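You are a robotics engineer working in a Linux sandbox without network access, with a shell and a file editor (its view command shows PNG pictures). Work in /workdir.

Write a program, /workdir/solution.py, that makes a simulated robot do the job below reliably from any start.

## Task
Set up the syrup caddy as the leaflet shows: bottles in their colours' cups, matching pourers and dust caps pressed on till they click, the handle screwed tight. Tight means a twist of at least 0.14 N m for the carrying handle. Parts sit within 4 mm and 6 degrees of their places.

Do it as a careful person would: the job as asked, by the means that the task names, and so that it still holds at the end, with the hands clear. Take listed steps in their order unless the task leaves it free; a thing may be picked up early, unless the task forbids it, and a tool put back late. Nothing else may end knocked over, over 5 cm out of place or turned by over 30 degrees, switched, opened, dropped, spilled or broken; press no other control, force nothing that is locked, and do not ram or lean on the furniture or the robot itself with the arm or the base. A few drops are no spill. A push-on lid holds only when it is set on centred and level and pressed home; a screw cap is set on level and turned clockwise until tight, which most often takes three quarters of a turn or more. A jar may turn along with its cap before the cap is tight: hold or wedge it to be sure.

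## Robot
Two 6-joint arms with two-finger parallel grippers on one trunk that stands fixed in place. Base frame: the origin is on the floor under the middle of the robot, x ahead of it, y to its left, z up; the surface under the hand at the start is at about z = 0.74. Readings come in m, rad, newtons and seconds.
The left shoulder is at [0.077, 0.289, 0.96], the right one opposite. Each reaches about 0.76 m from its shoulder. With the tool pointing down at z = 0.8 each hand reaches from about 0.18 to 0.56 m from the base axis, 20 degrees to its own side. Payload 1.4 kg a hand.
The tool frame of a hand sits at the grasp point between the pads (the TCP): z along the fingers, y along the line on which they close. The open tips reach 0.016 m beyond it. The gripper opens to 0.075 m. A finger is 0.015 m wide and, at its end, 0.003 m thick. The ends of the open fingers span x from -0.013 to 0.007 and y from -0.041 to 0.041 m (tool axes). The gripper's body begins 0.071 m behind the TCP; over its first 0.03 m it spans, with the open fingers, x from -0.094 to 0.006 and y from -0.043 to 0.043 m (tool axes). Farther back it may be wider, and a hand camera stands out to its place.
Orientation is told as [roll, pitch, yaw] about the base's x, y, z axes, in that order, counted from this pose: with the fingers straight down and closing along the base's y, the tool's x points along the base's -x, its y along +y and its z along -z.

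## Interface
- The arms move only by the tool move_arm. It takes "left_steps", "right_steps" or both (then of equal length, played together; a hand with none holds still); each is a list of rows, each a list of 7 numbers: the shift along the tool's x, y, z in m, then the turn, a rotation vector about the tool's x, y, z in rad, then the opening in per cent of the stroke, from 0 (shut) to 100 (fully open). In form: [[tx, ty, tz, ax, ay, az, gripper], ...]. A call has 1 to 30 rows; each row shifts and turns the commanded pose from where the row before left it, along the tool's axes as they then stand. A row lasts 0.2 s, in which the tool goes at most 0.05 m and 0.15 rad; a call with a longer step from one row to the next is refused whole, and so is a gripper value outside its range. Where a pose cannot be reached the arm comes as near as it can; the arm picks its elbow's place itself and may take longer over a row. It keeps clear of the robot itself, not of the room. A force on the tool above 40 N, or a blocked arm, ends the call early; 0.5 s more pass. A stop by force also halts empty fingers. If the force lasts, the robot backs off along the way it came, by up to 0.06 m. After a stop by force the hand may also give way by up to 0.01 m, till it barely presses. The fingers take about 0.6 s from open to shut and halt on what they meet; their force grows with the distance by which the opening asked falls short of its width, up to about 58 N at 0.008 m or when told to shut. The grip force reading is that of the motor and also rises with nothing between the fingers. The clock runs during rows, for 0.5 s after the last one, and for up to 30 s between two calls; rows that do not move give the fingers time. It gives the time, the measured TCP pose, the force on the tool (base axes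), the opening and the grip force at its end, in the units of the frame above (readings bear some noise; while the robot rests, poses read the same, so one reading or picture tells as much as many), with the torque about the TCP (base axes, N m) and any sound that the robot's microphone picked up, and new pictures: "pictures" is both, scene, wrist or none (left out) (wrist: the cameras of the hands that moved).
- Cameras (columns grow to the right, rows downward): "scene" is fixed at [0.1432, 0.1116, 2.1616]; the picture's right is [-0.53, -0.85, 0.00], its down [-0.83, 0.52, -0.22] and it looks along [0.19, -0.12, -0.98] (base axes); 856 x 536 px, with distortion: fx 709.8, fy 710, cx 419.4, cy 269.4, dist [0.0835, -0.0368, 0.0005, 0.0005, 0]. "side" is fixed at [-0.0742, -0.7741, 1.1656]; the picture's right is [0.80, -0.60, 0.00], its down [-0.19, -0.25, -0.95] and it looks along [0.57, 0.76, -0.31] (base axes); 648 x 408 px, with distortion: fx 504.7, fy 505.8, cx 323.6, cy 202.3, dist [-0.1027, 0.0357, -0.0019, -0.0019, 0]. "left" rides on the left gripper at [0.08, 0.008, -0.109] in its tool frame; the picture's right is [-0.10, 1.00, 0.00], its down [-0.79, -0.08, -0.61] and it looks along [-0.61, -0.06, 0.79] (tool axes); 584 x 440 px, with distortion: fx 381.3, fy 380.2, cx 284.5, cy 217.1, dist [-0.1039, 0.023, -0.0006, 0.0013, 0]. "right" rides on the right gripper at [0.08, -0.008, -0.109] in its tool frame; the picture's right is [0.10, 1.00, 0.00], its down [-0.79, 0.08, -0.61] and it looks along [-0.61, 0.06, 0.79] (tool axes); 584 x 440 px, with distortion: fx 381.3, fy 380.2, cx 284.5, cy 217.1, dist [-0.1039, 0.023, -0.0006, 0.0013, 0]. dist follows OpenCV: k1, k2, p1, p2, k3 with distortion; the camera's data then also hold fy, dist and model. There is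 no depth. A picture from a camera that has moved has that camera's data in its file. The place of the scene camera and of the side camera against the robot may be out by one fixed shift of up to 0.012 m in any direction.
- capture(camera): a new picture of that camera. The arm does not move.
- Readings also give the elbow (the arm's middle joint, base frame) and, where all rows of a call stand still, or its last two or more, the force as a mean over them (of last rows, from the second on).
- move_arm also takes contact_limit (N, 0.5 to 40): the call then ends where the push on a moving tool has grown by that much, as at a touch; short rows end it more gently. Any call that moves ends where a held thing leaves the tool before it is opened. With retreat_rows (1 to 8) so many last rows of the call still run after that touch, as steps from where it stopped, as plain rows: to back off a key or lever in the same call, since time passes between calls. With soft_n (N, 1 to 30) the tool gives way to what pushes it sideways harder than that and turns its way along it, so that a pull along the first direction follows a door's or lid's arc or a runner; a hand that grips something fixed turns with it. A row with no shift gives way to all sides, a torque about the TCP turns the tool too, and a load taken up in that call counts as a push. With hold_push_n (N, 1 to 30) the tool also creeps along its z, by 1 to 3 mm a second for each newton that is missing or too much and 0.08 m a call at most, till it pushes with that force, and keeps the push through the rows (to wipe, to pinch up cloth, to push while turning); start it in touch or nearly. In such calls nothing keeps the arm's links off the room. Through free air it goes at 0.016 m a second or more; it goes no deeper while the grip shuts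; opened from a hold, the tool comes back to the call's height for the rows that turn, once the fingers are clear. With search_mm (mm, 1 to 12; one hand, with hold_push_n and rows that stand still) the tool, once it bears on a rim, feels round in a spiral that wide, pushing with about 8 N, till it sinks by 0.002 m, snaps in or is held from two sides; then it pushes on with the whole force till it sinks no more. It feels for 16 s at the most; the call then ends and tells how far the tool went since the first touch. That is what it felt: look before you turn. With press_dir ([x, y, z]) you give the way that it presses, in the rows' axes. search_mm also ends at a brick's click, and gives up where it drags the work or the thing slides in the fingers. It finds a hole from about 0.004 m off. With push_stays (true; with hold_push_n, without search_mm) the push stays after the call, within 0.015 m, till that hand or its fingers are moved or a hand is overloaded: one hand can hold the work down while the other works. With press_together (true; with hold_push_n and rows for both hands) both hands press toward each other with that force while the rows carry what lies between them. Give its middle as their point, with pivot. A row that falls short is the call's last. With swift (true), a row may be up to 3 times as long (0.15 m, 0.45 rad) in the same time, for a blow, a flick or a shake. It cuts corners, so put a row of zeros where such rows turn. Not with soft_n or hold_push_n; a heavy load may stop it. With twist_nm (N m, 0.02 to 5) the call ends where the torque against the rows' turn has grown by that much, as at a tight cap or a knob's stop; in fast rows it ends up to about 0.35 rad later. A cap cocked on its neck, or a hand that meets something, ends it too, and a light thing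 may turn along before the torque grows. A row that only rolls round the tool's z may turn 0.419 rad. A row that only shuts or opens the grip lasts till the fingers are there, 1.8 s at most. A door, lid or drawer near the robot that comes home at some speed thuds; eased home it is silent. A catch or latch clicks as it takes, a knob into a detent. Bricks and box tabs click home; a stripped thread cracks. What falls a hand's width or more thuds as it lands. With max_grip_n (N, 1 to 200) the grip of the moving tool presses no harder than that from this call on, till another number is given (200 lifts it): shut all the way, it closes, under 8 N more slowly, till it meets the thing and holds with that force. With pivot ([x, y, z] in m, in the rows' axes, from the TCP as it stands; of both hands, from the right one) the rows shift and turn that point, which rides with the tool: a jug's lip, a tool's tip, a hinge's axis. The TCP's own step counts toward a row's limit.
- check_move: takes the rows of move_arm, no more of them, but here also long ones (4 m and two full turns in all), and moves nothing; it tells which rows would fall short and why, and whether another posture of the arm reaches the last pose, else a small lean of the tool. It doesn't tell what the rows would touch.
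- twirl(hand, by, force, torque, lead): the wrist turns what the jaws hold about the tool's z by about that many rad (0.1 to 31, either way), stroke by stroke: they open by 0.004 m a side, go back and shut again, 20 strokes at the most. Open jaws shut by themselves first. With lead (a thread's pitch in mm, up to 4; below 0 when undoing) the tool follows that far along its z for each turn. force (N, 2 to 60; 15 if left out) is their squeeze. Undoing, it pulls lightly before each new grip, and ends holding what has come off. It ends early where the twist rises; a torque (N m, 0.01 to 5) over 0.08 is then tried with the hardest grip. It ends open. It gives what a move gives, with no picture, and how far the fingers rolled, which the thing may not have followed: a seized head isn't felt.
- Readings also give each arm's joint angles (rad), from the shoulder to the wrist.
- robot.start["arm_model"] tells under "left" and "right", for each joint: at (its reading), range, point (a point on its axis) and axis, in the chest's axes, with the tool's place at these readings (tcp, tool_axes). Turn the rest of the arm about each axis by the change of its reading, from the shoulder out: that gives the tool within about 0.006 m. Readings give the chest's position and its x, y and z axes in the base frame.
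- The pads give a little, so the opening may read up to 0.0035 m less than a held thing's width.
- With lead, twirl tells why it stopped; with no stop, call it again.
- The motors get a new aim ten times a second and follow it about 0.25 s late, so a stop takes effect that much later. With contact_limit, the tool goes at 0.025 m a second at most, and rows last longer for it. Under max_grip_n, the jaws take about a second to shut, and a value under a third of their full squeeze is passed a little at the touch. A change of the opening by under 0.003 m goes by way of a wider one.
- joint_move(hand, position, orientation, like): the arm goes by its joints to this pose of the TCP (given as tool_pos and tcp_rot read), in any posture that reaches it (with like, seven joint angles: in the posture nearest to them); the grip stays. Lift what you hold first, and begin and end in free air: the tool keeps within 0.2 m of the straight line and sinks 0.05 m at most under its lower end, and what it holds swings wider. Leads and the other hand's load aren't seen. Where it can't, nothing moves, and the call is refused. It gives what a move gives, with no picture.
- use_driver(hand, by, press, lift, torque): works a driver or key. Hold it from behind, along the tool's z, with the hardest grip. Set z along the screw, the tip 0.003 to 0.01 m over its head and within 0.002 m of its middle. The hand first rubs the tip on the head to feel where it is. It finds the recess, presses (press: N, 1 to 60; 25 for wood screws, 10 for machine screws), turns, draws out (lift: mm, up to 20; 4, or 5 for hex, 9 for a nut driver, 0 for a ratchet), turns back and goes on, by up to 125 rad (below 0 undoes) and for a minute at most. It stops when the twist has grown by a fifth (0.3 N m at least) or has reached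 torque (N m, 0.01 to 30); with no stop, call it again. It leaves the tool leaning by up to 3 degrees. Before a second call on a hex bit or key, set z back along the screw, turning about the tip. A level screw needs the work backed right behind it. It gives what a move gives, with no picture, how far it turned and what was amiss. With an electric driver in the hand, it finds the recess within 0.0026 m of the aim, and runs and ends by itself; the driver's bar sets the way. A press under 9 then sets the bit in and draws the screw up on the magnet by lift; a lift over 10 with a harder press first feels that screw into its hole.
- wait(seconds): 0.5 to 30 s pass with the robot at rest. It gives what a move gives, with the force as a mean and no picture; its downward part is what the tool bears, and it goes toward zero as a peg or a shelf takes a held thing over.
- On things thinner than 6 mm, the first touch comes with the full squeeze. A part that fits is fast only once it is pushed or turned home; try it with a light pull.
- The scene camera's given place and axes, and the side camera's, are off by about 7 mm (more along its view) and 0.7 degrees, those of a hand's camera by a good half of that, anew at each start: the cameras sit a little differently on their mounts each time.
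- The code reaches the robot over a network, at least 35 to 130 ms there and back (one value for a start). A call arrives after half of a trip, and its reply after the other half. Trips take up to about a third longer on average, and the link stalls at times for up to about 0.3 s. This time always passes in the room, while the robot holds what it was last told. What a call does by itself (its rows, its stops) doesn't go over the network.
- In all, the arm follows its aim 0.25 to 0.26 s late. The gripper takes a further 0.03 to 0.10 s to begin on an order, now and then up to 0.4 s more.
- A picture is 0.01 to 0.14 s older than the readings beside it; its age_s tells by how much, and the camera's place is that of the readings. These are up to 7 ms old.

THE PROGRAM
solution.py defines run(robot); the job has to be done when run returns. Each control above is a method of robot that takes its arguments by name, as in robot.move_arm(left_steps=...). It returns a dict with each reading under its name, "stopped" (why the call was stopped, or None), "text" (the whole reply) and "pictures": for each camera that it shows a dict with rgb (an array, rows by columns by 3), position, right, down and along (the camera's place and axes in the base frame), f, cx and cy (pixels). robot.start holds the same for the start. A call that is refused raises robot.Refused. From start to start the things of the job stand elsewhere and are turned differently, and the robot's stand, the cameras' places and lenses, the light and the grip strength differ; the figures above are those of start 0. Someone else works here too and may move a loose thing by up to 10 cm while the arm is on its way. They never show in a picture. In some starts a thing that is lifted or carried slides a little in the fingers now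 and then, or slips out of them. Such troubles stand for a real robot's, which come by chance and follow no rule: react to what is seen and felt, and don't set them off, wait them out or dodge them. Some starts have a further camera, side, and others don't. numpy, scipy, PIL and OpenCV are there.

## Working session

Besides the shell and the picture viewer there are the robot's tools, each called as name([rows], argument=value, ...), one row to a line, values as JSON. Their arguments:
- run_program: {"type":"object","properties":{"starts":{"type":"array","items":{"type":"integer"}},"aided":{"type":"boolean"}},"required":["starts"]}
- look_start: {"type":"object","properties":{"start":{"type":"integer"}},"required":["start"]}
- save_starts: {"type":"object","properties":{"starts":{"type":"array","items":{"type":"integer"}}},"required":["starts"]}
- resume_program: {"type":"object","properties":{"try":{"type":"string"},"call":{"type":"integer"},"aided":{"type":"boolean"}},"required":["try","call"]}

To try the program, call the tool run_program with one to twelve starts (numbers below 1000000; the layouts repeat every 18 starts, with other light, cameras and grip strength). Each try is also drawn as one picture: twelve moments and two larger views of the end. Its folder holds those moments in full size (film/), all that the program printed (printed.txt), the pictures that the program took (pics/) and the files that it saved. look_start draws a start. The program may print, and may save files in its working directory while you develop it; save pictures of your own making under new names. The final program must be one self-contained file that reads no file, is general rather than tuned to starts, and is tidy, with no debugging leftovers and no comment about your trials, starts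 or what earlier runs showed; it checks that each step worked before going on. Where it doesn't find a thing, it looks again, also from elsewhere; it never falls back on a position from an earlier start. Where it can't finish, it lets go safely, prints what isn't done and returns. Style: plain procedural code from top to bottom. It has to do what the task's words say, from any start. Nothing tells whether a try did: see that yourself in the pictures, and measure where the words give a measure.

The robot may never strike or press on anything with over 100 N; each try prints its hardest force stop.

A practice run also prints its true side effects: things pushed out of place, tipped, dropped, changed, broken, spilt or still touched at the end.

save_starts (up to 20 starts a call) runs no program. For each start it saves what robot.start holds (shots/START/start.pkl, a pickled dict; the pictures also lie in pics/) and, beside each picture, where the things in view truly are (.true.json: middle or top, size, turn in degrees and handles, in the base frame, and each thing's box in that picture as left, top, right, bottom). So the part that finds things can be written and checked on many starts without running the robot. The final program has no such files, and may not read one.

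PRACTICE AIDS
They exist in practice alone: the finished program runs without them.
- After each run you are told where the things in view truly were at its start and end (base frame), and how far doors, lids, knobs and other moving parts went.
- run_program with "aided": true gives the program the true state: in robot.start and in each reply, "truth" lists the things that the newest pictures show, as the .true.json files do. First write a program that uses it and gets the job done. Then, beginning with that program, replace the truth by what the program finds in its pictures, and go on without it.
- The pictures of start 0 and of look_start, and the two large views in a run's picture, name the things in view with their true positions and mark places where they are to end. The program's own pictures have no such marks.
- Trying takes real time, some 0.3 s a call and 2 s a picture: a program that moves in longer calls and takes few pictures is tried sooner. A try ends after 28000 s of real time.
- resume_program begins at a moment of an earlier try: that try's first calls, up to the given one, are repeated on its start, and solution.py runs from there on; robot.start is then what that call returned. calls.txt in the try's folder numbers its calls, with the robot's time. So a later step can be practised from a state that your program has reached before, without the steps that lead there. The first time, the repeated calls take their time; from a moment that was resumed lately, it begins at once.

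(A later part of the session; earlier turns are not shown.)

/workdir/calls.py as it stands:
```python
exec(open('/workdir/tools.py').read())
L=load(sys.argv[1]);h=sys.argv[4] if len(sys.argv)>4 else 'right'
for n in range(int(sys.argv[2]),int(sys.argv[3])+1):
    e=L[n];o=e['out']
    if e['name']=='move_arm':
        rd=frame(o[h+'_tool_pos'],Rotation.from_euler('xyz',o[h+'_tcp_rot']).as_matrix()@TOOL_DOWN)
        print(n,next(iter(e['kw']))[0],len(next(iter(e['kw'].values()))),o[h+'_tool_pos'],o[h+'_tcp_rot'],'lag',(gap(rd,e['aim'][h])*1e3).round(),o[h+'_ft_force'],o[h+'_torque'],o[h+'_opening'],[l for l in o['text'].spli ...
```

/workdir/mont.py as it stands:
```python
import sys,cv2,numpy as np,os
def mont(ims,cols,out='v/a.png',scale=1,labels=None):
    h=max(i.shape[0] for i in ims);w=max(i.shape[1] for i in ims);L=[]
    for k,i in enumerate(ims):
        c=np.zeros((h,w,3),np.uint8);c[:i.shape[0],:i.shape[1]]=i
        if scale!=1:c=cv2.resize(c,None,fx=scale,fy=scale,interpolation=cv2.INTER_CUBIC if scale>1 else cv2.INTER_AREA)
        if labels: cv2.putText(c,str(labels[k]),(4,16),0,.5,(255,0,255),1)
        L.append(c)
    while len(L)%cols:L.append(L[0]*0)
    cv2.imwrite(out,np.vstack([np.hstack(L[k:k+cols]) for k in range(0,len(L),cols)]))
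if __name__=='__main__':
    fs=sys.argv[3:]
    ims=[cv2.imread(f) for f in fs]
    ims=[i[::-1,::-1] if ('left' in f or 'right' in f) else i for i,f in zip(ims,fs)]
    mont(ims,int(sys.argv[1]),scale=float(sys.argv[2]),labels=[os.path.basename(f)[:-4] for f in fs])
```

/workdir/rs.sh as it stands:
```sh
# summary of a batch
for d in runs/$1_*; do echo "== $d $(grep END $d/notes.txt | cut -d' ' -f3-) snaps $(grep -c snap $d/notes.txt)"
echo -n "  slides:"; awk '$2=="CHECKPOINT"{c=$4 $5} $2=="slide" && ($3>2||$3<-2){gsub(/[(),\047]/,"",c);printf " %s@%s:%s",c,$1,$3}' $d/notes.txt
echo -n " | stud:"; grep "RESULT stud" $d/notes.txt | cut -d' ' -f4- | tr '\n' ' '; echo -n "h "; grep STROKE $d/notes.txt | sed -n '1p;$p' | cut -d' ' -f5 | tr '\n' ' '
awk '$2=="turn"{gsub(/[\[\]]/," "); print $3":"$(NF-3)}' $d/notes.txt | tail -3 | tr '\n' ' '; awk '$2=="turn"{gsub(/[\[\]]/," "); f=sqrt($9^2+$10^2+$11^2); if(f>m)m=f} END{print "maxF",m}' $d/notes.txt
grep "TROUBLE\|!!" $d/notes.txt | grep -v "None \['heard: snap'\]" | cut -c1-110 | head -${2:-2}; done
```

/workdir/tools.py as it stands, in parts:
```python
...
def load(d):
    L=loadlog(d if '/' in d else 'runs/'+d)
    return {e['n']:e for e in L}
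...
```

```bash
cd /workdir && cat src/d_skills.py
```

```text
# ---------------------------------------------------------------- looking

def take_view(robot, camera):
    """A new picture, taken after the arms have come to rest."""
    take_readings(robot.wait(seconds=0.5))
    return make_view(camera, robot.capture(camera=camera)["pictures"][camera])


def shows(support, name):
    """Whether a thing, with all that rides on it, was seen where it should be."""
    return np.mean([support[rider] for rider in riders(name) if rider in support] or [0]) > 0.2


def look(robot, camera, name):
    """Refines the filter with a new picture. Tells whether a thing was in sight; if so, it must be in its place."""
    support = match(take_view(robot, camera))
    vs_truth(name)  # dbg
    if any(rider in support for rider in riders(name)) and not shows(support, name):
        raise Trouble(f"the {name} is not where it was")
    return shows(support, name)


def lookout(hand, place, yaw, lean, back, height):
    """A pose from which a hand's camera sees a place on the table."""
    return drawn_in(hand, tool_pose(place - back * heading(yaw) + height * UP, yaw, lean))


def overviews(robot):
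    """Views over the table: from above with the arms out of the way, then from one hand after the other."""
    for hand in HANDS:
        park(robot, hand)
    yield take_view(robot, "scene")
    for hand, side in HANDS.items():
        for yaw in (0, -35 * DEG * side):
            travel(robot, hand, tool_pose([0.3, 0.26 * side, 1.08], yaw, 5 * DEG))
            yield take_view(robot, hand)
        yield take_view(robot, "scene")
        park(robot, hand)


def survey(robot):
    """Finds all that stands on the table, wherever it is now."""
    missing = [name for name in ["caddy", "rack"] + [colour + " bottle" for colour in COLOURS]
               if name not in NODE or NODE[name]["parent"] is None]
    for view in overviews(robot):
        missing = [name for name in missing if not find(view, name)]
        match(view)
        if not missing:
            return
    raise Trouble("can't find the " + " and the ".join(missing))


def calibrate(robot, hand):
    """Finds how a hand's camera sits and how far the arm's readings are off."""
    park(robot, "left")
    caddy, found = place_of("caddy"), match_fingertips(take_view(robot, hand), hand)
    for swing, lean, back, height in ((15, 15, 0.13, 0.17), (-20, 25, 0.12, 0.16)):
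        yaw = bearing_of(hand, caddy) + swing * DEG * HANDS[hand]
        travel(robot, hand, lookout(hand, caddy, yaw, lean * DEG, back, height))
        found = found or match_fingertips(take_view(robot, hand), hand)
        note("tips", found)  # dbg
        look(robot, hand, "caddy")


# ---------------------------------------------------------------- taking

PAD = np.array([3, 0, 11]) * MM
# How each part is gripped: the pads' height on it, its width there and the opening around it (mm), the force (N).
GRIPS = {"cup": (11, 54, 75, 30), "bottle": (58, 44, 64, 200), "pourer": (39, 9, 32, 200),
         "cap": (11, 16, 34, 200), "handle": (188, 34, 54, 200)}


def grip_point(name, pose):
    return carry(pose, GRIPS[NODE[name]["kind"]][0] * MM * UP)


def grip_pose(name, pose, yaw, lean):
    return tool_pose(grip_point(name, pose), yaw, lean) @ frame(-PAD)


def best_yaw(hand, name, pose, lean, rise, spared):
    """How good the best way is to hold a part at a pose with this lean, and its yaw.

    Room around the hand counts most, then a free view of the part and a straight wrist.
    """
    points, around = hull(hand, GRIPS[NODE[name]["kind"]][2] * MM), obstacles(hand, spared)
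    best, line_of_sight = (-np.inf, None), np.linspace(NODE[hand + " camera"]["pose"][:3, 3], PAD, 15)
    for swing in sorted(np.arange(-60, 61, 6) * DEG, key=abs):
        yaw = bearing_of(hand, pose[:3, 3]) + swing
        tool, cost = grip_pose(name, pose, yaw, lean), 6 * MM * abs(swing)
        if best[0] >= ROOM - cost:
            break
        if reachable(hand, tool) and reachable(hand, raised(tool, rise)):
            cost += np.clip(3 * MM - 0.3 * clearance(carry(tool, line_of_sight), around), 0, 6 * MM)
            best = max(best, (min(clearance(carry(tool, points), around), ROOM) - cost, yaw), key=lambda pair: pair[0])
    return best


def choose_lean(hand, name, stops, spared):
    """How good the best lean is for all (pose, rise) stops of a part, that lean and the yaw at the first stop."""
    best = (-np.inf, None, None)
    for lean in np.arange(30 if name == "handle" else 20, 51, 5) * DEG:
        cost = 12 * MM * (lean - 20 * DEG)
        if best[0] < ROOM - cost:
            scores, yaws = zip(*[best_yaw(hand, name, pose, lean, rise, spared) for pose, rise in stops])
            best = max(best, (min(scores) - cost, lean, yaws[0]), key=lambda choice: choice[0])
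    note("lean", name, None if best[1] is None else (round(best[1] / DEG), round(best[2] / DEG), round(best[0] * 1e3)))  # dbg
    return best


def centre_in_fingers(hand, name):
    """Tells the filter that the part's axis runs midway between the pads."""
    point, across = grip_point(name, pose_of(name)), pose_of(hand)[:3, 1]
    rates = np.r_[across, np.cross(point, across)] @ (motion_of(name) - motion_of(hand))
    tell([rates], [across @ (place_of(hand) - point)], 0.5 * MM)


def grips(hand, name):
    return abs(ARM[hand]["opening"] - (GRIPS[NODE[name]["kind"]][1] - 1.5) * MM) < 4 * MM


def close_on(robot, hand, name, yaw, lean):
    settle(robot, hand, grip_pose(name, pose_of(name), yaw, lean), PAD, 1 * MM)
    set_grip(robot, hand, 0, GRIPS[NODE[name]["kind"]][3])
    note("gripped", name, ARM[hand]["opening"], (gap(grip_pose(name, pose_of(name), yaw, lean), pose_of(hand)) * 1e3).round(1))  # dbg
    if not grips(hand, name):
        raise Trouble(f"the fingers missed the {name}")


def seize(robot, hand, name, stops, spared=()):
    """Goes to a part by sight and grips it in a way that suits all its stops."""
    score, lean, yaw = choose_lean(hand, name, stops, [*lineage(name), *spared])
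    if score < -6 * MM:
        raise Trouble(f"there is no room to grip the {name}")
    ARM[hand]["grip"] = GRIPS[NODE[name]["kind"]][2] * MM
    travel(robot, hand, drawn_in(hand, raised(grip_pose(name, pose_of(name), yaw, lean) @ frame(-50 * MM * UP), 30 * MM)))
    loosen(lineage(name)[-1], spread_of(3))
    seen = look(robot, hand, name)
    move(robot, hand, [raised(grip_pose(name, pose_of(name), yaw, lean), height * MM) for height in (15, 2)])
    if not (look(robot, hand, name) or seen):
        raise Trouble(f"the {name} is hidden from the hand's camera")
    close_on(robot, hand, name, yaw, lean)


def take(robot, hand, name, target, rise, spared=()):
    """Lifts a part straight off its place, held so that it can be lowered onto a target from a height."""
    lift = 95 * MM if name == "handle" else 30 * MM
    seize(robot, hand, name, [(pose_of(name), lift + 10 * MM), (target, rise)], spared)
    NODE[name].setdefault("home", (NODE[name]["parent"], NODE[name]["pose"]))
    attach(name, hand)
    start = pose_of(hand)
    for height in np.linspace(0, lift, 2 + int(lift / (20 * MM)))[1:]:
        shift(robot, hand, gap(pose_of(hand), raised(start, height)))
    loosen(name, spread_of(1, 0.7, 2), frame(grip_point(name, pose_of(name))))
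    centre_in_fingers(hand, name)
    sight(robot, hand, name, [hand])


def sight(robot, hand, name, cameras, empty=None):
    """Sees how a part sits in the fingers now. Gives the best support that each thing had."""
    if not grips(hand, name):
        raise Trouble(f"the {name} slipped out of the fingers")
    loosen(name, np.array([0.7 * MM, 0, 0.7 * MM, 0, 1 * DEG, 0]), pose_of(hand) @ frame(PAD))
    support = {}
    for camera in cameras:
        view = take_view(robot, camera)
        if camera == hand:
            find_slide(view, name)
        for seen, share in match(view).items():
            support[seen] = max(share, support.get(seen, 0))
        if name == "handle" and match_rod(view, None if camera == hand else empty):
            support[name] = 1
    vs_truth(name)  # dbg
    note("   in hand", (carry(inverse(pose_of(hand)), grip_point(name, pose_of(name))) * 1e3).round(1), round(np.arctan2(NODE[name]["pose"][0, 2], -NODE[name]["pose"][2, 2]) / DEG, 1))  # dbg
    if not shows(support, name):
        raise Trouble(f"the {name} has shifted in the fingers")
    return support


# ---------------------------------------------------------------- setting in

# Each part's seat: what it sits on, its height there and how far above that they first meet (mm), the push (N).
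SEATS = {"bottle": ("cup", 0, 22, 4), "pourer": ("bottle", 102.2, 20, 14), "cap": ("pourer", 51.4, 19, 14),
         "handle": ("caddy", 24.1, 11.5, 4)}


def base_of(name):
    return f"{NODE[name]['colour']} {SEATS[NODE[name]['kind']][0]}".strip()


def seat_of(name):
    return pose_of(base_of(name)) @ frame(SEATS[NODE[name]["kind"]][1] * MM * UP)


def off_seat(name):
    """A part's pose as seen from its seat."""
    return inverse(seat_of(name)) @ pose_of(name)


def holding_pose(hand, name, target, yaw):
    """The tool's pose that puts the held part at a target, with the fingers pointing along a yaw."""
    part, tool = pose_of(name), pose_of(hand)
    axes = turn(np.cross(part[:3, 2], target[:3, 2])) @ tool[:3, :3]
    axes = turn(target[:3, 2] * (yaw + np.pi / 2 - np.arctan2(axes[1, 1], axes[0, 1]))) @ axes
    return frame(target[:3, 3], axes) @ frame(-NODE[name]["pose"][:3, 3])


def yaw_for(hand, name, target, rise, spared=()):
    """The best yaw to bring a held part down onto a target."""
    lean = np.arctan2(-NODE[name]["pose"][0, 2], -NODE[name]["pose"][2, 2])
    score, yaw = best_yaw(hand, name, target, lean, rise, spared)
    if score < -6 * MM:
        raise Trouble(f"there is no room to set the {name} down")
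    return yaw


def give(hand, point, force):
    """How far the command must lie from the tool for a point of it to push with a force."""
    moves = forward(hand, ARM[hand]["joints"])[1]
    return moves @ (moves.T @ np.r_[force, np.cross(point - place_of(hand), force)] / JOINT_STIFFNESS)


def lower(robot, hand, name, seat, yaw, most):
    """Lowers the held part along a seat's axis till it clicks or bears with some force. Tells whether it clicked.

    Far above the seat it pushes only lightly, since there it can only have met a rim.
    """
    arm, axis, tip = ARM[hand], seat[:3, 2], frame(NODE[name]["pose"][:3, 3])
    free, push = [arm["force"] @ axis], 0
    for _ in range(100 if name == "handle" else 45):
        height = carry(inverse(seat), place_of(name))[2]
        if push > (most if height < 7 * MM else min(most, 6)) or height < -7 * MM:
            break
        miss = gap(pose_of(hand) @ tip, holding_pose(hand, name, seat @ frame(height * UP), yaw) @ tip)
        if push > 2.5:
            text = shift(robot, hand, 0.4 * miss + give(hand, place_of(name), -2 * axis))
        else:
            down = (2.5 if height > 7 * MM and name != "handle" else 1.2) * MM * axis
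            text = shift(robot, hand, 0.5 * miss - np.r_[down, 0, 0, 0], place_of(name))
        push = arm["force"] @ axis - np.median(free)
        if push < 2.5 and height > 4 * MM:
            free.append(arm["force"] @ axis)
        note("  lower", (carry(inverse(seat), place_of(name)) * 1e3).round(1), "tilt %.1f push %.1f" % (tilt(pose_of(name)) / DEG, push), "F", arm["force"].round(1), "lag", (gap(arm["read"], arm["aim"]) * 1e3).round(1), arm["opening"])  # dbg
        if "snap" in text:
            return True
    return False


def back_off(robot, hand):
    move(robot, hand, [drawn_in(hand, raised(pose_of(hand) @ frame(-back * MM * UP), up * MM)) for back, up in ((0, 15), (40, 30))])


def let_go(robot, hand, name, parent):
    """Takes the push off a part and opens the fingers."""
    shift(robot, hand, give(hand, place_of(name), 0.8 * ARM[hand]["force"] * UP))
    attach(name, parent)
    set_grip(robot, hand, GRIPS[NODE[name]["kind"]][2] * MM)
    loosen(name, spread_of(1, 1, 1.5))


def put_down(robot, hand, name, parent, pose):
    """Sets the held part down at a pose on the table or on another thing."""
    rise = 95 * MM if name == "handle" else 25 * MM
    yaw = yaw_for(hand, name, pose_of(parent) @ pose, rise + 5 * MM, lineage(parent))
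    travel(robot, hand, holding_pose(hand, name, raised(pose_of(parent) @ pose, rise), yaw))
    match(take_view(robot, hand))
    lower(robot, hand, name, pose_of(parent) @ pose, yaw, 4)
    let_go(robot, hand, name, parent)
    back_off(robot, hand)
    look(robot, hand, name)


def watch(robot, yaw, lean, back, height):
    """Holds the left hand's camera beside the caddy, as a second eye for the right hand."""
    goal = lookout("left", place_of("caddy"), yaw, lean, back, height)
    if len(between(pose_of("left"), goal, 12 * MM)) > 1:
        ARM["left"]["grip"] = STROKE
        travel(robot, "left", goal)


def fit(robot, name):
    """Sets a bottle in its cup, or presses a pourer or a dust cap on."""
    kind, base = NODE[name]["kind"], base_of(name)
    hand, cameras = ("left", ["left"]) if kind == "bottle" else ("right", ["right", "left"])
    depth, most = SEATS[kind][2] * MM, SEATS[kind][3]
    if hand == "right":
        watch(robot, -55 * DEG, 30 * DEG, 0.19, 0.15)
    if name not in riders(hand):
        take(robot, hand, name, seat_of(name), depth + 25 * MM, lineage(base))
    yaw = yaw_for(hand, name, seat_of(name), depth + 20 * MM, lineage(base))
    travel(robot, hand, holding_pose(hand, name, raised(seat_of(name), depth + 16 * MM), yaw))
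    for _ in range(3):
        if not shows(sight(robot, hand, name, cameras), "caddy"):
            raise Trouble("the caddy is not where it was")
        shift(robot, hand, gap(pose_of(hand), holding_pose(hand, name, raised(seat_of(name), depth + 6 * MM), yaw)))
        sight(robot, hand, name, cameras)
        settle(robot, hand, holding_pose(hand, name, raised(seat_of(name), depth + 3 * MM), yaw), NODE[name]["pose"][:3, 3], 0.7 * MM)
        clicked = lower(robot, hand, name, seat_of(name), yaw, most)
        if clicked or kind == "bottle" and off_seat(name)[2, 3] < 6 * MM:
            break
        move(robot, hand, [raised(pose_of(hand), depth + 12 * MM - off_seat(name)[2, 3])], 5 * MM)
    else:
        raise Trouble(f"the {name} won't go home")
    let_go(robot, hand, name, base)
    back_off(robot, hand)
    seen = [shows(match(take_view(robot, camera)), name) for camera in cameras]
    vs_truth(name)  # dbg
    note("RESULT", name, seen, (off_seat(name)[:3, 3] * 1e3).round(1), round(tilt(off_seat(name)) / DEG, 1))  # dbg
    if not any(seen) or np.linalg.norm(off_seat(name)[:3, 3]) > 4 * MM or tilt(off_seat(name)) > 6 * DEG:
        raise Trouble(f"the {name} doesn't sit right")
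    finish(name)


def finish(name):
    """Notes a part as done. A bottle has some play in its cup; the other parts have none."""
    play = off_seat(name)[:3, 3] * [1, 1, 0] if NODE[name]["kind"] == "bottle" else np.zeros(3)
    add_node(name, base_of(name), frame(play + SEATS[NODE[name]["kind"]][1] * MM * UP), spread_of(0.6 if play.any() else 0.2, 0.3, 0.2))
    NODE[name]["done"] = True


def is_done(name):
    return name in NODE and "done" in NODE[name]


# ---------------------------------------------------------------- bringing the caddy within both arms' reach

def distance_to_line(place, start, end):
    way = end - start
    return np.linalg.norm(start + way * np.clip((place - start) @ way / max(way @ way, 1e-9), 0, 1) - place)


def loose_bottles():
    return [name for name in things() if NODE[name]["kind"] == "bottle" and NODE[name]["parent"] is None]


def work_spot():
    """The place nearest to the middle of both arms' reach to which the caddy can slide past the rack."""
    middle = np.r_[np.mean([arm["points"][0, :2] for arm in ARM.values()], 0) + [0.345, 0], TABLE]
    rim, rack = np.array(circle(CADDY_RADIUS, 48, 20 * MM * UP)), [("rack", inverse(pose_of("rack")))]
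    wanted = min(15 * MM, clearance(place_of("caddy") + rim, rack) - 2 * MM)
    spots = [middle + [x, y, 0] for x in np.arange(-0.02, 0.1, 0.01) for y in np.arange(-0.1, 0.14, 0.01)]
    for spot in sorted(spots, key=lambda spot: np.linalg.norm(spot - middle)):
        if all(clearance(place + rim, rack) >= wanted for place in np.linspace(place_of("caddy"), spot, 12)):
            return spot
    raise Trouble("the rack is in the caddy's way")


def free_place(name, spot):
    """A pose on the table for a bottle, clear of the others and of the caddy's way to a spot."""
    shoulder = ARM["left"]["points"][0] * [1, 1, 0] + TABLE * UP
    places = [shoulder + reach * heading(angle * DEG) for reach in (0.33, 0.37, 0.41, 0.45) for angle in range(-24, 25, 4)]
    places = [place for place in places if distance_to_line(place, place_of("caddy"), spot) > CADDY_RADIUS + 70 * MM
              and all(np.linalg.norm(place - place_of(other)) > 90 * MM for other in loose_bottles() if other != name)]
    if not places:
        raise Trouble(f"there is no free place for the {name}")
    return frame(min(places, key=lambda place: np.linalg.norm(place - place_of(name))))


def bring_caddy(robot):
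    """Slides the caddy to the work spot by its leading cup."""
    spot = work_spot()
    for name in riders("left") + loose_bottles():
        room = min(CADDY_RADIUS + 37 * MM, np.linalg.norm(place_of(name) - place_of("caddy")) - 2 * MM)
        if not riders("left") and distance_to_line(place_of(name), place_of("caddy"), spot) < room:
            park(robot, "right")
            take(robot, "left", name, free_place(name, spot), 30 * MM)
        if riders("left"):
            put_down(robot, "left", name, None, free_place(name, spot))
    park(robot, "left")
    if np.linalg.norm(spot - place_of("caddy")) > 15 * MM:
        cup = max((colour + " cup" for colour in COLOURS), key=lambda name: place_of(name) @ (spot - place_of("caddy")))
        seize(robot, "right", cup, [(pose_of(cup), 20 * MM)])
        start = place_of("right")
        move(robot, "right", [frame(spot - place_of("caddy")) @ pose_of("right")], 8 * MM)
        command(robot, "right", [ARM["right"]["read"]])
        NODE["caddy"]["pose"] = frame((place_of("right") - start) * [1, 1, 0]) @ pose_of("caddy")
        set_grip(robot, "right", STROKE)
        move(robot, "right", [raised(pose_of("right"), 30 * MM), raised(pose_of("right") @ frame(-30 * MM * UP), 60 * MM)])
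        survey(robot)
        note("caddy off spot", ((place_of("caddy") - spot) * 1e3).round(1))  # dbg
        if np.linalg.norm(spot - place_of("caddy")) > 20 * MM:
            raise Trouble("the caddy did not come along")
    park(robot, "right")


def fit_next_bottle(robot):
    """Fits the bottle in hand, or else, of those that there is room to fit, the one with the farthest cup."""
    def merit(name):
        stops = [(pose_of(name), 40 * MM), (seat_of(name), 47 * MM)]
        return (min(6 * MM, choose_lean("left", name, stops, lineage(name) + lineage(base_of(name)))[0]),
                np.linalg.norm(place_of(base_of(name)) - ARM["left"]["points"][0]))

    waiting = [colour + " bottle" for colour in COLOURS if not is_done(colour + " bottle")]
    fit(robot, max(riders("left") or waiting, key=merit))


# ---------------------------------------------------------------- the handle

SWING = 48 * DEG


def insert_handle(robot):
    """Sets the handle's stud into the nut, watched by the left camera through a gap between two bottles."""
    name, hand, caddy = "handle", "right", place_of("caddy")
    depth, most = SEATS[name][2] * MM, SEATS[name][3]
    gaps = [np.arctan2(*(place_of(colour + " cup") - caddy)[1::-1]) for colour in COLOURS]
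    watch(robot, min(gaps, key=lambda yaw: abs(yaw + 55 * DEG)), 25 * DEG, 0.17, 0.10)
    empty = take_view(robot, "left")
    match(empty)
    if name not in riders(hand):
        take(robot, hand, name, seat_of(name), 100 * MM)
    above, bearing = raised(seat_of(name), depth + 30 * MM), bearing_of(hand, caddy)
    travel(robot, hand, holding_pose(hand, name, above, bearing))
    sight(robot, hand, name, [hand, "left"], empty)
    yaws = [bearing] + [yaw for yaw in bearing + np.linspace(0, SWING, 7)
                        if reachable(hand, holding_pose(hand, name, raised(above, 10 * MM), yaw))]
    move(robot, hand, [holding_pose(hand, name, raised(above, -12 * MM), yaw) for yaw in yaws])
    for _ in range(4):
        if not shows(sight(robot, hand, name, [hand, "left"], empty), "caddy"):
            raise Trouble("the caddy is not where it was")
        shift(robot, hand, gap(pose_of(hand), holding_pose(hand, name, raised(seat_of(name), depth + 8 * MM), yaws[-1])))
        sight(robot, hand, name, [hand, "left"], empty)
        settle(robot, hand, holding_pose(hand, name, raised(seat_of(name), depth + 3 * MM), yaws[-1]), NODE[name]["pose"][:3, 3], 0.7 * MM)
        lower(robot, hand, name, seat_of(name), yaws[-1], most)
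        note("RESULT stud", (off_seat(name)[:3, 3] * 1e3).round(1))  # dbg
        if 0 < off_seat(name)[2, 3] < depth - 3.5 * MM:
            return
        move(robot, hand, [raised(pose_of(hand), depth + 14 * MM - off_seat(name)[2, 3])], 5 * MM)
    raise Trouble("the handle's stud won't go into the nut")


def twist(robot, torques):
    """Turns the held handle clockwise for one stroke, upright and pushed down lightly. Tells whether it is tight.

    Tight is a torque well above those read so far, which are kept in a list.
    """
    name, hand, arm = "handle", "right", ARM["right"]
    yaw = np.arctan2(-pose_of(hand)[0, 1], pose_of(hand)[1, 1])
    goals = [holding_pose(hand, name, raised(seat_of(name), off_seat(name)[2, 3] - PITCH * angle / (2 * np.pi)), yaw - angle)
             for angle in np.arange(0, yaw - bearing_of(hand, place_of(name)) + SWING + 4 * DEG, 8 * DEG)]
    bias = gap(aim_for(hand, goals[0]), arm["aim"])
    for goal in goals[1:]:
        if not reachable(hand, raised(goal, 5 * MM)):
            break
        bias += give(hand, carry(goal, PAD), (arm["force"] - 2.5 * UP) * [0.15, 0.15, 0.3])
        command(robot, hand, [nudged(aim_for(hand, goal), bias)], 30 * MM)
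        note("turn", len(torques) * 8, (carry(inverse(seat_of("handle")), grip_point("handle", pose_of("handle"))) * 1e3 - [0, 0, 188]).round(1), "tilt %.1f" % (tilt(pose_of("handle")) / DEG), arm["force"], arm["torque"], "lag %.0f" % (gap(arm["read"], arm["aim"])[5] * 1e3), arm["opening"])  # dbg
        torques.append(arm["torque"][2])
        if torques[-1] > np.median(torques + [0]) + 0.35:
            return True
    return False


def holds_a_pull(robot, hand, name):
    """Whether the held part stays where it is under a light pull."""
    start = place_of(hand)[2]
    for _ in range(10):
        shift(robot, hand, give(hand, place_of(name), 2.5 * UP))
        note("pull", round((place_of(hand)[2] - start) * 1e3, 1), ARM[hand]["force"])  # dbg
        if place_of(hand)[2] - start > 4 * MM or ARM[hand]["force"][2] < -7:
            break
    return place_of(hand)[2] - start < 4 * MM


def screw_handle(robot):
    """Sets the handle in and turns it, stroke by stroke, till two strokes in a row find it tight."""
    name, hand, torques, tight = "handle", "right", NODE["handle"].setdefault("torques", []), 0
    if NODE[name]["parent"] != "caddy":
        insert_handle(robot)
        checkpoint("in nut")  # dbg
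        park(robot, "left")
        twist(robot, torques)
        if not holds_a_pull(robot, hand, name):
            raise Trouble("the handle's thread has not caught")
        let_go(robot, hand, name, "caddy")
    for _ in range(30):
        add_node(name, "caddy", frame((SEATS[name][1] + 3) * MM * UP), spread_of(0.1, 2.5, 0.5))
        bearing = bearing_of(hand, place_of("caddy"))
        lean = next((lean for lean in np.arange(30, 45, 5) * DEG
                     if reachable(hand, raised(grip_pose(name, pose_of(name), bearing + SWING, lean), 30 * MM))), 45 * DEG)
        poses = [grip_pose(name, pose_of(name), bearing + swing, lean) for swing in np.linspace(-SWING / 2, SWING, 4)]
        if np.linalg.norm(place_of(hand) - poses[0][:3, 3]) > 25 * MM:
            travel(robot, hand, raised(poses[0] @ frame(-50 * MM * UP), 10 * MM))
        move(robot, hand, poses, 35 * MM)
        loosen("caddy", spread_of(1.5, 0, 0, 1.5))
        look(robot, hand, "caddy")
        note("STROKE", _, round(lean / DEG), round(off_seat(name)[2, 3] * 1e3, 1), round(tilt(pose_of(name)) / DEG, 1))  # dbg
        close_on(robot, hand, name, bearing + SWING, lean)
        attach(name, hand)
        try:
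            tight = tight + 1 if twist(robot, torques) else 0
        finally:
            let_go(robot, hand, name, "caddy")
        if tight == 2:
            finish(name)
            return back_off(robot, hand)
    raise Trouble("the handle won't get tight")
```

```bash
cd /workdir && head -12 runs/015_start3/notes.txt | cut -c1-250; head -12 runs/015_start23/notes.txt | cut -c1-250; cat tools.py; ls; ls shots | tr '\n' ' '
```

```text
0 CHECKPOINT survey ()
0 way left 0 [[0.25, 0.42, 1.03]]
1 way right inf [[0.25, -0.42, 1.03]]
1 TROUBLE the right hand has no free way
3 way right inf [[0.25, -0.42, 1.03]]
3 TROUBLE the right hand has no free way
5 way right inf [[0.25, -0.42, 1.03]]
5 TROUBLE the right hand has no free way
7 way right inf [[0.25, -0.42, 1.03]]
7 TROUBLE the right hand has no free way
9 way right inf [[0.25, -0.42, 1.03]]
9 TROUBLE the right hand has no free way
0 CHECKPOINT survey ()
0 way left 0 [[0.25, 0.42, 1.03]]
1 way right inf [[0.25, -0.42, 1.03]]
1 TROUBLE the right hand has no free way
3 way right inf [[0.25, -0.42, 1.03]]
3 TROUBLE the right hand has no free way
5 way right inf [[0.25, -0.42, 1.03]]
5 TROUBLE the right hand has no free way
7 way right inf [[0.25, -0.42, 1.03]]
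7 TROUBLE the right hand has no free way
9 way right inf [[0.25, -0.42, 1.03]]
9 TROUBLE the right hand has no free way
import pickle,time,sys,glob,copy,os
exec(''.join(open(f).read() for f in sorted(glob.glob('/workdir/src/[a-y]_*.py'))))
from kin import truth
from vis import loadlog
from mont import mont
np.set_printoptions(suppress=True,linewidth=220)
def tname(n): return {'caddy':'syrup caddy base'}.get(n,n.replace('bottle','syrup bottle').replace('cap','dust cap'))
def overlay(v,k=2,flip=True,mask=True):
    im=cv2.resize(np.clip(v['rgb'][...,::-1],0,255).astype(np.uint8),None,fx=k,fy=k,interpolation=cv2.INTER_CUBIC)
    e=outlines(v)
    if len(e['owner']):
      m,f=find_edges(v,e,2.5)
      for u,ok in zip(e['pixel'],f&(abs(m)<1.5)): cv2.circle(im,(int((u[0]+.5)*k*16-8),int((u[1]+.5)*k*16-8)),14,(255,255,0) if ok else (255,0,255),-1,cv2.LINE_AA,4)
    if mask:
      c,_=cv2.findContours(cv2.resize(open_sight(v),None,fx=k,fy=k,interpolation=0).astype(np.uint8),cv2.RETR_LIST,cv2.CHAIN_APPROX_NONE);cv2.drawContours(im,c,-1,(0,140,255),1)
    return im[::-1,::-1].copy() if flip and v['camera']!='scene camera' else im
def side_view(v,name,r,h0,h1,k=6,prof=True):
    T=pose_of(name);d=T[:3,3]-place_of(v['camera']);s=unit(np.cross(d,T[:3,2]))
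    x,h=np.meshgrid(np.arange(-r,r,1/k),np.arange(h1,h0,-1/k));im=np.clip(cv2.remap(v['rgb'],*project(v,T[:3,3]+x[...,None]*MM*s+h[...,None]*MM*T[:3,2]).astype(np.float32).transpose(2,0,1),cv2.INTER_CUBIC)[...,::-1],0,255).astype(np.uint8).copy()
    for hh in range(int(np.ceil(h0/10)*10),h1,10): cv2.line(im,(0,int((h1-hh)*k)),(12,int((h1-hh)*k)),(0,0,255));cv2.putText(im,str(hh),(13,int((h1-hh)*k)+4),0,.4,(0,0,255))
    if prof:
      for p in SHAPES[NODE[name]['kind']]:
        cv2.polylines(im,[np.array([[(r+a)*k,(h1-b)*k] for a,b,_ in p]).astype(np.int32)],False,(255,0,255))
    return im
def init_truth(i):
    T=truth(i);b=T['syrup caddy base']
    add_node('caddy',None,frame(b['centre'][:2]+[TABLE],turn(UP*(b['yaw']-90)*DEG)),spread_of(.3,0,0,.3),'caddy')
    for cup,c in zip(circle(CUP_CIRCLE,5),COLOURS): add_node(c+' cup','caddy',frame(cup+22*MM*UP),spread_of(),'cup',c)
    for c in COLOURS:
        if c+' syrup bottle' in T: add_node(c+' bottle',None,frame(T[c+' syrup bottle']['centre'][:2]+[TABLE]),spread_of(.3),'bottle',c)
    o={'pourer':'yellow blue red purple green'.split(),'cap':'blue green purple yellow red'.split()}
    P=np.array([T[f'{c} pourer']['centre'] for c in o['pourer']]);d=P[4]-P[0];R=turn(UP*np.arctan2(d[1],d[0]));p=P.mean(0)-R@rack_slot('pourer',2);p[2]=TABLE
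    add_node('rack',None,frame(p,R),spread_of(.2,0,0,.15),'rack')
    for k in o:
        for j,c in enumerate(o[k]): add_node(f'{c} {k}','rack',frame(rack_slot(k,j)),spread_of(.1),k,c)
    add_node("sleeve", "rack", frame(rack_slot("sleeve", 5.08)), spread_of(1), "sleeve");add_node("handle", "sleeve", np.eye(4), spread_of(0.5, 0.5, 1), "handle")
def shape_index():
    ix={};n=0
    for k,ps in SHAPES.items():
        for j,p in enumerate(ps): ix[k,j]=n;n+=2*len(p)
    return ix,n+1
def shape_rows(v,sup,reach=3,campri=(1e-3,4e-3)):
    ix,N=shape_index();e=outlines(v)
    if not len(e['owner']): return np.zeros((N,N)),np.zeros(N)
    m,f=find_edges(v,e,reach);names=[n for n in set(e['owner']) if sup.get(n,0)>.3 or n in('handle','sleeve')]
    A=np.zeros((len(m),N+6+2*len(names)));w=f/(1+(m/.7)**2)*np.isin(e['owner'],names)
    A[:,N:N+6]=e['rate']@adjoint(pose_of(v['camera']))*np.repeat(campri,3)
    for q,n in enumerate(names):
        I=np.flatnonzero(e['owner']==n);T=pose_of(n);X=carry(inverse(T),e['point'][I]);g=e['rate'][I,:3]@T[:3,:3];k=NODE[n]['kind']
        rh=np.c_[np.hypot(X[:,0],X[:,1]),X[:,2]]/MM;gr=np.c_[(g[:,:2]*unit(X[:,:2])).sum(1),g[:,2]]*MM;got=np.zeros(len(I),bool)
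        if k=='cup': A[I,N-1]=g[:,:2]@unit(NODE[n]['pose'][:2,3])*MM
        elif k!='caddy': A[I,N+6+2*q:N+8+2*q]=g[:,:2]*.2*MM
        for j,p in enumerate(SHAPES[k]):
            C=np.array([a[:2] for a in p],float)
            for s in range(len(C)-1):
                d=C[s+1]-C[s];t=np.clip((rh-C[s])@d/(d@d),0,1);on=(np.linalg.norm(C[s]+t[:,None]*d-rh,axis=1)<1e-3)&~got;got|=on;o=ix[k,j]+2*s
                A[I[on],o:o+2]=gr[on]*(1-t[on,None]);A[I[on],o+2:o+4]=gr[on]*t[on,None]
    H=A.T@(A*w[:,None]);b=A.T@(w*m);K=np.linalg.inv(H[N:,N:]+np.eye(len(H)-N))
    return H[:N,:N]-H[:N,N:]@K@H[N:,:N],b[:N]-H[:N,N:]@K@b[N:]
def shape_update(H,b,sig=.3,skip=()):
    global CUP_CIRCLE
    ix,N=shape_index();P=np.ones(N)/sig**2;P[-1]=1e8;d=np.linalg.solve(H+np.diag(P),b)
    for (k,j),o in ix.items():
        if k not in skip: SHAPES[k][j]=[(round(float(r+d[o+2*i]*(r>0)),2),round(float(h+d[o+2*i+1]),2),p) for i,(r,h,p) in enumerate(SHAPES[k][j])]
    P[-1]=1;print('cup circle',np.linalg.solve(H+np.diag(P),b)[-1])
def show_shapes():
    for k,ps in SHAPES.items():
        for p in ps: print(k,[a[:2] for a in p])
def colour_stats(v,sup,CS):
    e=outlines(v)
    if not len(e['owner']): return
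    hsv=sample(v['hsv'],(e['pixel']-3*e['normal'])[None])[0]
    for n in set(e['owner']):
        I=(e['owner']==n)&e['coloured']
        if sup.get(n,0)>.3 and I.any(): CS.setdefault((str(e['paint'][I][0]),NODE[n]['kind']),[]).append(hsv[I])
def show_colours(CS):
    for k in sorted(CS):
        a=np.vstack(CS[k]);a[:,0]=(a[:,0]+40)%360-40;print(k,len(a),'h',np.percentile(a[:,0],[3,15,50,85,97]).round(0),'s',np.percentile(a[:,1],[3,15,50,85,97]).round(2),'v',np.percentile(a[:,2],[3,50,97]).round())
import zlib
def load(d):
    L=loadlog(d if '/' in d else 'runs/'+d)
    return {e['n']:e for e in L}
def set_state(b):
    for t,s in zip((ARM,NODE,FILTER),pickle.loads(zlib.decompress(b))): t.clear();t.update(s)
def view_at(e,state=True):
    if state: set_state(e['state'])
    if 'left_tool_pos' in e['out']: take_readings(e['out'])
    c,p=next(iter(e['out']['pictures'].items()));return make_view(c,{**p,'rgb':cv2.imdecode(p['rgb'],1)})
def note(*a): print(*a)
def vs_truth(*a): pass
def checkpoint(*a): pass
def sups(sup): return " ".join(f"{n[0] if ' ' in n else ''}{n.split()[-1][:3].capitalize()}{min(9, int(x * 10))}" for n, x in sorted(sup.items(), key=lambda p: p[0].split()[::-1]))
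__pycache__
build.py
cal1.py
cal2.py
cal3.pkl
cal3.py
cal4.py
cal5.py
cal6.py
cal7.py
cal8.py
calls.py
dev.py
e1.py
ed.py
exp1.py
exp2.py
exp3.py
exp4.py
exp5.py
exp6.py
exp7.py
jumps.py
kin.py
lag.py
mont.py
ov.py
pics
rs.sh
runs
shots
solution.py
src
src_v1
src_v2
start0
t1.py
t10.py
t11.py
t12.py
t13.py
t14.py
t15.py
t16.py
t17.py
t2.py
t3.py
t4.py
t5.py
t6.py
t7.py
t8.py
t9.py
t_survey.py
tab.py
tools.py
v
vis.py
0 1 10 11 12 13 14 15 16 17 2 3 4 5 6 7 8 9 
```

```bash
cd /workdir && sed -n 1,200p runs/015_start13/notes.txt | cut -c1-230 | sed -n 45,100p
```

```text
42 bottle yellow 1.11 [0.437 0.469]
42 bottle blue 1.12 [0.503 0.232]
42 bottle purple 1.04 [0.542 0.412]
42    look scene 0.3s bBot1 gBot0 pBot1 rBot2 yBot0 bCap9 gCap9 pCap9 rCap9 yCap8 bCup8 gCup7 pCup8 rCup8 yCup8 Han9 bPou3 gPou8 pPou3 rPou7 yPou7 Sle8
42 caddy off spot [12.7  9.5  0. ]
42 CHECKPOINT fit_next_bottle ()
42 lean red bottle (20, 2, 18)
42 lean green bottle (20, 17, 16)
42 lean yellow bottle (20, 24, 18)
42 lean blue bottle (20, -33, 15)
42 lean purple bottle (20, 13, 18)
42 lean yellow bottle (20, 24, 18)
42 way left 0 [[0.421, 0.462, 0.886]]
45    look left  0.2s gBot7 pBot6 rBot6 yBot5
45    TRUTH yellow bottle true [448 470 801] tilt 0 est-true [-6.5  3.3 -0. ] est tilt 0.0
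48    look left  0.2s gBot6 pBot8 yBot7
48    TRUTH yellow bottle true [448 470 801] tilt 0 est-true [-8.   3.1 -0. ] est tilt 0.0
50 settled 2 [-0.4  0.3  0.2  1.  -0.5  0.8]
51 gripped yellow bottle 0.0422 [-0.   0.3 -0.2  1.  -1.5 -2.5]
55    slide -3.0 21111110000000000000
55    look left  0.2s gBot7 pBot8 rBot3 yBot1
55    TRUTH yellow bottle true [446 469 804] tilt 2 est-true [-5.   5.3 29.4] est tilt 0.2
55    in hand [ 1.9 -0.   8.2] -20.1
55 TROUBLE the yellow bottle has shifted in the fingers
58 way left 0 [[0.25, 0.42, 1.03]]
61 again caddy 0.86 [-0.  0.  0.  0.  0.  0.]
61 again rack 1.52 [-0.  1.  0.  0.  0.  0.]
61 bottle red 1.11 [0.482 0.319]
61 bottle green 1.09 [0.593 0.295]
61 bottle blue 1.11 [0.5   0.232]
61 bottle purple 1.05 [0.536 0.412]
61    look scene 0.3s bBot1 gBot0 pBot0 rBot2 yBot0 bCap9 gCap9 pCap9 rCap9 yCap8 bCup7 gCup7 pCup8 rCup8 yCup8 Han9 bPou4 gPou7 pPou3 rPou7 yPou7 Sle8
61 lean yellow bottle (20, 32, 18)
61 way left 0 [[0.464, -0.037, 0.866]]
64    slide 3.0 00111101100000000000
64    look left  0.3s yBot1 Cad9 gCap9 pCap9 rCap9 yCap9 bCup9 gCup9 yCup6 Han8 gPou7 pPou6 Sle9
64    TRUTH yellow bottle true [474 -23 845] tilt 3 est-true [-7.8  0.8 28.5] est tilt 1.8
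64    in hand [2.3 0.  9.7] -20.0
64 TROUBLE the yellow bottle has shifted in the fingers
67 way left 0 [[0.25, 0.42, 1.03]]
70 again caddy 0.87 [-1. -2.  0.  0.  0. -0.]
70 again rack 1.53 [-1. -0.  0.  0.  0. -0.]
70 bottle red 1.11 [0.482 0.319]
70 bottle green 1.1 [0.593 0.298]
70 bottle blue 1.11 [0.5   0.235]
70 bottle purple 1.05 [0.536 0.415]
70    look scene 0.3s bBot1 gBot0 pBot1 rBot2 yBot0 bCap9 gCap9 pCap9 rCap9 yCap8 bCup8 gCup6 pCup9 rCup8 yCup8 Han9 bPou4 gPou8 pPou3 rPou7 yPou7 Sle8
70 lean yellow bottle (20, 33, 18)
70 way left 0 [[0.462, -0.035, 0.868]]
73    slide 3.0 00011111000000000000
73    look left  0.2s yBot0 Cad9 gCap7 pCap8 rCap9 yCap9 bCup9 gCup9 yCup2 gPou7 pPou6 Sle8
73    TRUTH yellow bottle true [461 -19 830] tilt 32 est-true [ 1.7 -7.6 32.3] est tilt 2.1
73    in hand [ 2.6 -0.1  9.8] -19.9
73 TROUBLE the yellow bottle has shifted in the fingers
76 way left 0 [[0.25, 0.42, 1.03]]
79 again caddy 0.86 [-1. -2.  0. -0. -0. -0.]
```

```bash
cd /workdir && cat ov.py && python3 calls.py 015_start13 50 64 left && python3 ov.py 015_start13 2 1 48 55 64 73
```

```text
# ov.py run cols scale [run/]n[:raw|:pre][@name] ...
exec(open('/workdir/tools.py').read())
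ims=[];k=float(sys.argv[3]);run=sys.argv[1];L=None
for a in sys.argv[4:]:
    if '/' in a: r,a=a.split('/');run=r if '_' in r else run.split('_')[0]+'_start'+r;L=None
    if L is None: L=load(run)
    a,_,name=a.partition('@');n,_,mode=a.partition(':');v=view_at(L[int(n)])
    if mode=='': print(n,sups(match(v)))
    im=cv2.resize(np.clip(v['rgb'][...,::-1],0,255).astype(np.uint8),None,fx=k,fy=k,interpolation=cv2.INTER_CUBIC) if mode=='raw' else overlay(v,k,False)
    if name:
        name,_,h=name.replace('_',' ').partition('+');u=project(v,carry(pose_of(name),[0,0,float(h or 0)*MM]))*k
        im=cv2.getRectSubPix(im,(440,440),tuple(map(float,u.round())))
    ims.append(im[::-1,::-1] if 'scene' not in v['camera'] else im)
mont(ims,int(sys.argv[2]),labels=sys.argv[4:])
50 l 2 [0.4484, 0.4739, 0.8135] [-0.045, -0.388, 0.48] lag [-2.  1. -1.  4.  5. -3.] [-0.8, 0.5, 0.2] [0.05, 0.0, 0.02] 0.0641 []
51 l 2 [0.448, 0.4745, 0.8135] [-0.044, -0.391, 0.478] lag [-1.  0. -1.  1.  7. -1.] [1.5, -0.1, 2.8] [-0.08, 0.1, 0.0] 0.0422 []
52 l 5 [0.4448, 0.4729, 0.8245] [-0.043, -0.379, 0.478] lag [ 2.  2.  3.  6. -4. -1.] [1.0, 0.0, -0.6] [0.04, -0.02, 0.02] 0.042 []
53 l 5 [0.4493, 0.4755, 0.8436] [-0.045, -0.387, 0.478] lag [ 1.  1.  3.  8. -7. -1.] [1.0, 0.1, -2.3] [0.01, -0.03, -0.02] 0.0416 []
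58 l 7 [0.4497, 0.4747, 0.873] [-0.05, -0.395, 0.48] lag [ 2.  1.  3.  2. -7. -2.] [1.2, 0.2, -3.0] [0.07, -0.02, 0.01] 0.0416 []
59 l 12 [0.2573, 0.42, 1.0325] [-0.017, -0.405, 0.054] lag [ 3.  1.  2.  2. -6. -5.] [-0.3, -0.7, -1.9] [0.02, 0.03, 0.02] 0.0416 []
62 l 23 [0.4681, -0.035, 0.8831] [-0.028, -0.384, -0.632] lag [  4. -11.  -7. -31.  -5. -11.] [-4.5, 4.2, 10.6] [0.26, 0.0, 0.02] 0.0416 []
48 gBot6 pBot8 yBot7
55 gBot7 pBot8 rBot3 yBot1
64 yBot1 Cad9 gCap9 pCap9 rCap9 yCap9 bCup9 gCup9 yCup6 Han8 gPou7 pPou6 Sle9
73 yBot0 Cad9 gCap7 pCap8 rCap9 yCap9 bCup9 gCup9 yCup2 gPou7 pPou6 Sle8
```

View /workdir/v/a.png

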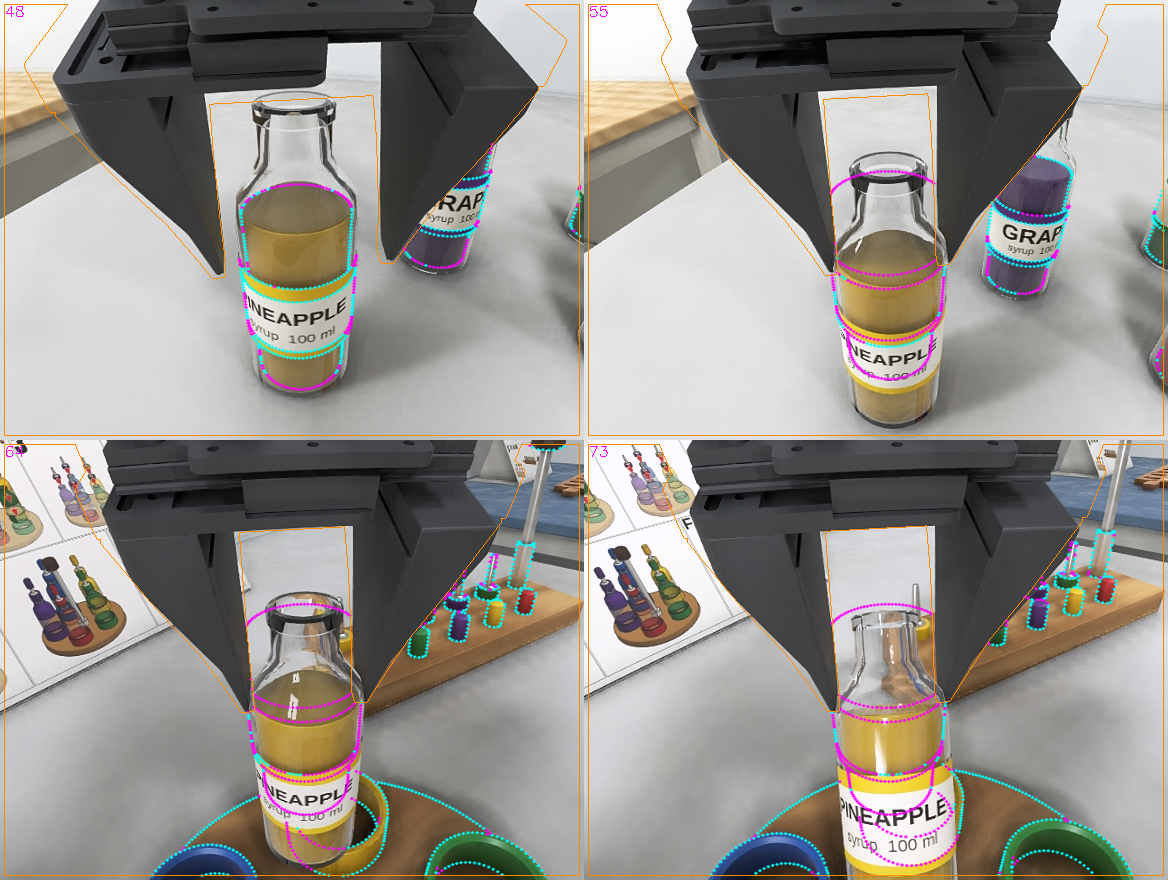

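```bash
cd /workdir && for r in 010 011 012 013 014; do bash rs.sh $r 0 2>/dev/null | grep -A1 "==" | grep -v "^--" | paste - - | sed 's/real.*snaps/sn/; s/| stud.*//' ; done | grep "@"; grep -n "left the tool\|thud" runs/*/notes.txt | cut -c1-260
```

```text
== runs/012_start6 sn 10	  slides: yellowbottle@37:12.0 
== runs/014_start12 sn 10	  slides: @143:7.5 
== runs/014_start14 sn 10	  slides: nut@841:4.5 nut@847:3.0 nut@862:-3.0 
== runs/014_start18 sn 10	  slides: @736:7.5 
== runs/014_start7 sn 10	  slides: @130:3.0 @175:12.0 
runs/014_start13/notes.txt:243:229    !! stopped in row 7 (left hand): the held thing left the tool; the commanded pose is now the measured one ['stopped in row 7 (left hand): the held thing left the tool; the commanded pose is now the measured one']
runs/014_start13/notes.txt:244:229 TROUBLE the left arm stopped: stopped in row 7 (left hand): the held thing left the tool; the commanded pose is now the measured one
runs/014_start19/notes.txt:534:538    !! stopped in row 20 (right hand): the held thing left the tool; the commanded pose is now the measured one ['heard: thud', 'stopped in row 20 (right hand): the held thing left the tool; the commanded pose is now the measu
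runs/014_start19/notes.txt:535:538 TROUBLE the right arm stopped: stopped in row 20 (right hand): the held thing left the tool; the commanded pose is now the measured one
runs/014_start3/notes.txt:868:882    !! None ['heard: thud']
```

```bash
cd /workdir && python3 calls.py 014_start19 530 541; grep -n "^53[4-9]\|^54[0-3]" runs/014_start19/notes.txt | cut -c1-220; python3 - <<'E'
exec(open('/workdir/tools.py').read())
L=load('014_start19');print(L[538]['out']['text'][:600])
E
```

```text
532 r 2 [0.4376, -0.2465, 0.8001] [0.021, -0.661, 0.011] lag [-1.  2. -2. -0. -7.  1.] [-0.8, -0.6, 0.1] [0.0, 0.0, 0.0] 0.0344 []
533 r 2 [0.4371, -0.2464, 0.7992] [0.022, -0.667, 0.01] lag [-1.  1. -1. -1. -1.  1.] [-0.7, -0.2, -0.9] [-0.03, -0.01, -0.01] 0.0146 []
534 r 5 [0.4377, -0.2466, 0.8125] [0.024, -0.67, 0.009] lag [-1.  2.  1. -3.  2.  1.] [0.3, 1.2, -0.6] [-0.02, 0.01, -0.01] 0.0146 []
535 r 5 [0.4371, -0.246, 0.8287] [0.019, -0.662, 0.013] lag [-2.  1.  2. -0. -3. -0.] [0.9, -1.1, -1.2] [-0.02, 0.01, 0.01] 0.0146 []
538 r 30 [0.3813, -0.1404, 0.9816] [-0.011, -0.674, 0.677] lag [  23.  221.   -3.  -43.  -27. 1208.] [0.4, 0.8, 0.4] [-0.01, 0.02, 0.02] 0.0 ['heard: thud']
541 r 2 [0.3812, -0.1409, 0.9813] [-0.008, -0.672, 0.675] lag [ 0.  1.  0. -1. -3.  0.] [-0.6, -0.7, -0.1] [0.01, -0.01, 0.0] 0.025 []
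529:537    slide 0.0 01410110000000000000
530:537    look right 0.1s gCap9 pCap7 rCap9 yCap9
531:537    TRUTH purple cap true [ 441 -248  811] tilt 0 est-true [-13.4  -3.7   0.3] est tilt 0.6
532:537    in hand [ 2.9 -0.  11.3] -35.3
533:537 way right 0 [[0.424, -0.252, 0.973], [0.354, -0.261, 0.973], [0.398, 0.07, 0.973], [0.398, 0.07, 0.973]]
534:538    !! stopped in row 20 (right hand): the held thing left the tool; the commanded pose is now the measured one ['heard: thud', 'stopped in row 20 (right hand): the held thing left the tool; the commanded pose is 
535:538 TROUBLE the right arm stopped: stopped in row 20 (right hand): the held thing left the tool; the commanded pose is now the measured one
536:541 way left 0 [[0.25, 0.42, 1.03]]
537:542 way right 0 [[0.25, -0.42, 1.03]]
time_s: 673.8
left_tool_pos: [0.3203, 0.1639, 0.8914]
left_tcp_rot: [-0.003, -0.565, -0.894]
left_ft_force: [-0.7, -0.6, 0.4]
left_torque: [0.03, -0.04, 0.03]
left_opening: 0.0748
left_gripper_force: 0.1
left_joint angles: [0.394, -0.152, 0.0, 2.374, 0.41, 1.309, -0.431]
left_elbow: [0.0425, 0.3073, 1.2201]
right_tool_pos: [0.3813, -0.1404, 0.9816]
right_tcp_rot: [-0.011, -0.674, 0.677]
right_ft_force: [0.4, 0.8, 0.4]
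right_torque: [-0.01, 0.02, 0.02]
right_opening: 0.0
right_gripper_force: 39.7
right_joint angles: [0.415, -0.096, 0.0, 2.007, 0.572, 1.419, -0.206]
right_elbow: [0.0519, -0.3035
```

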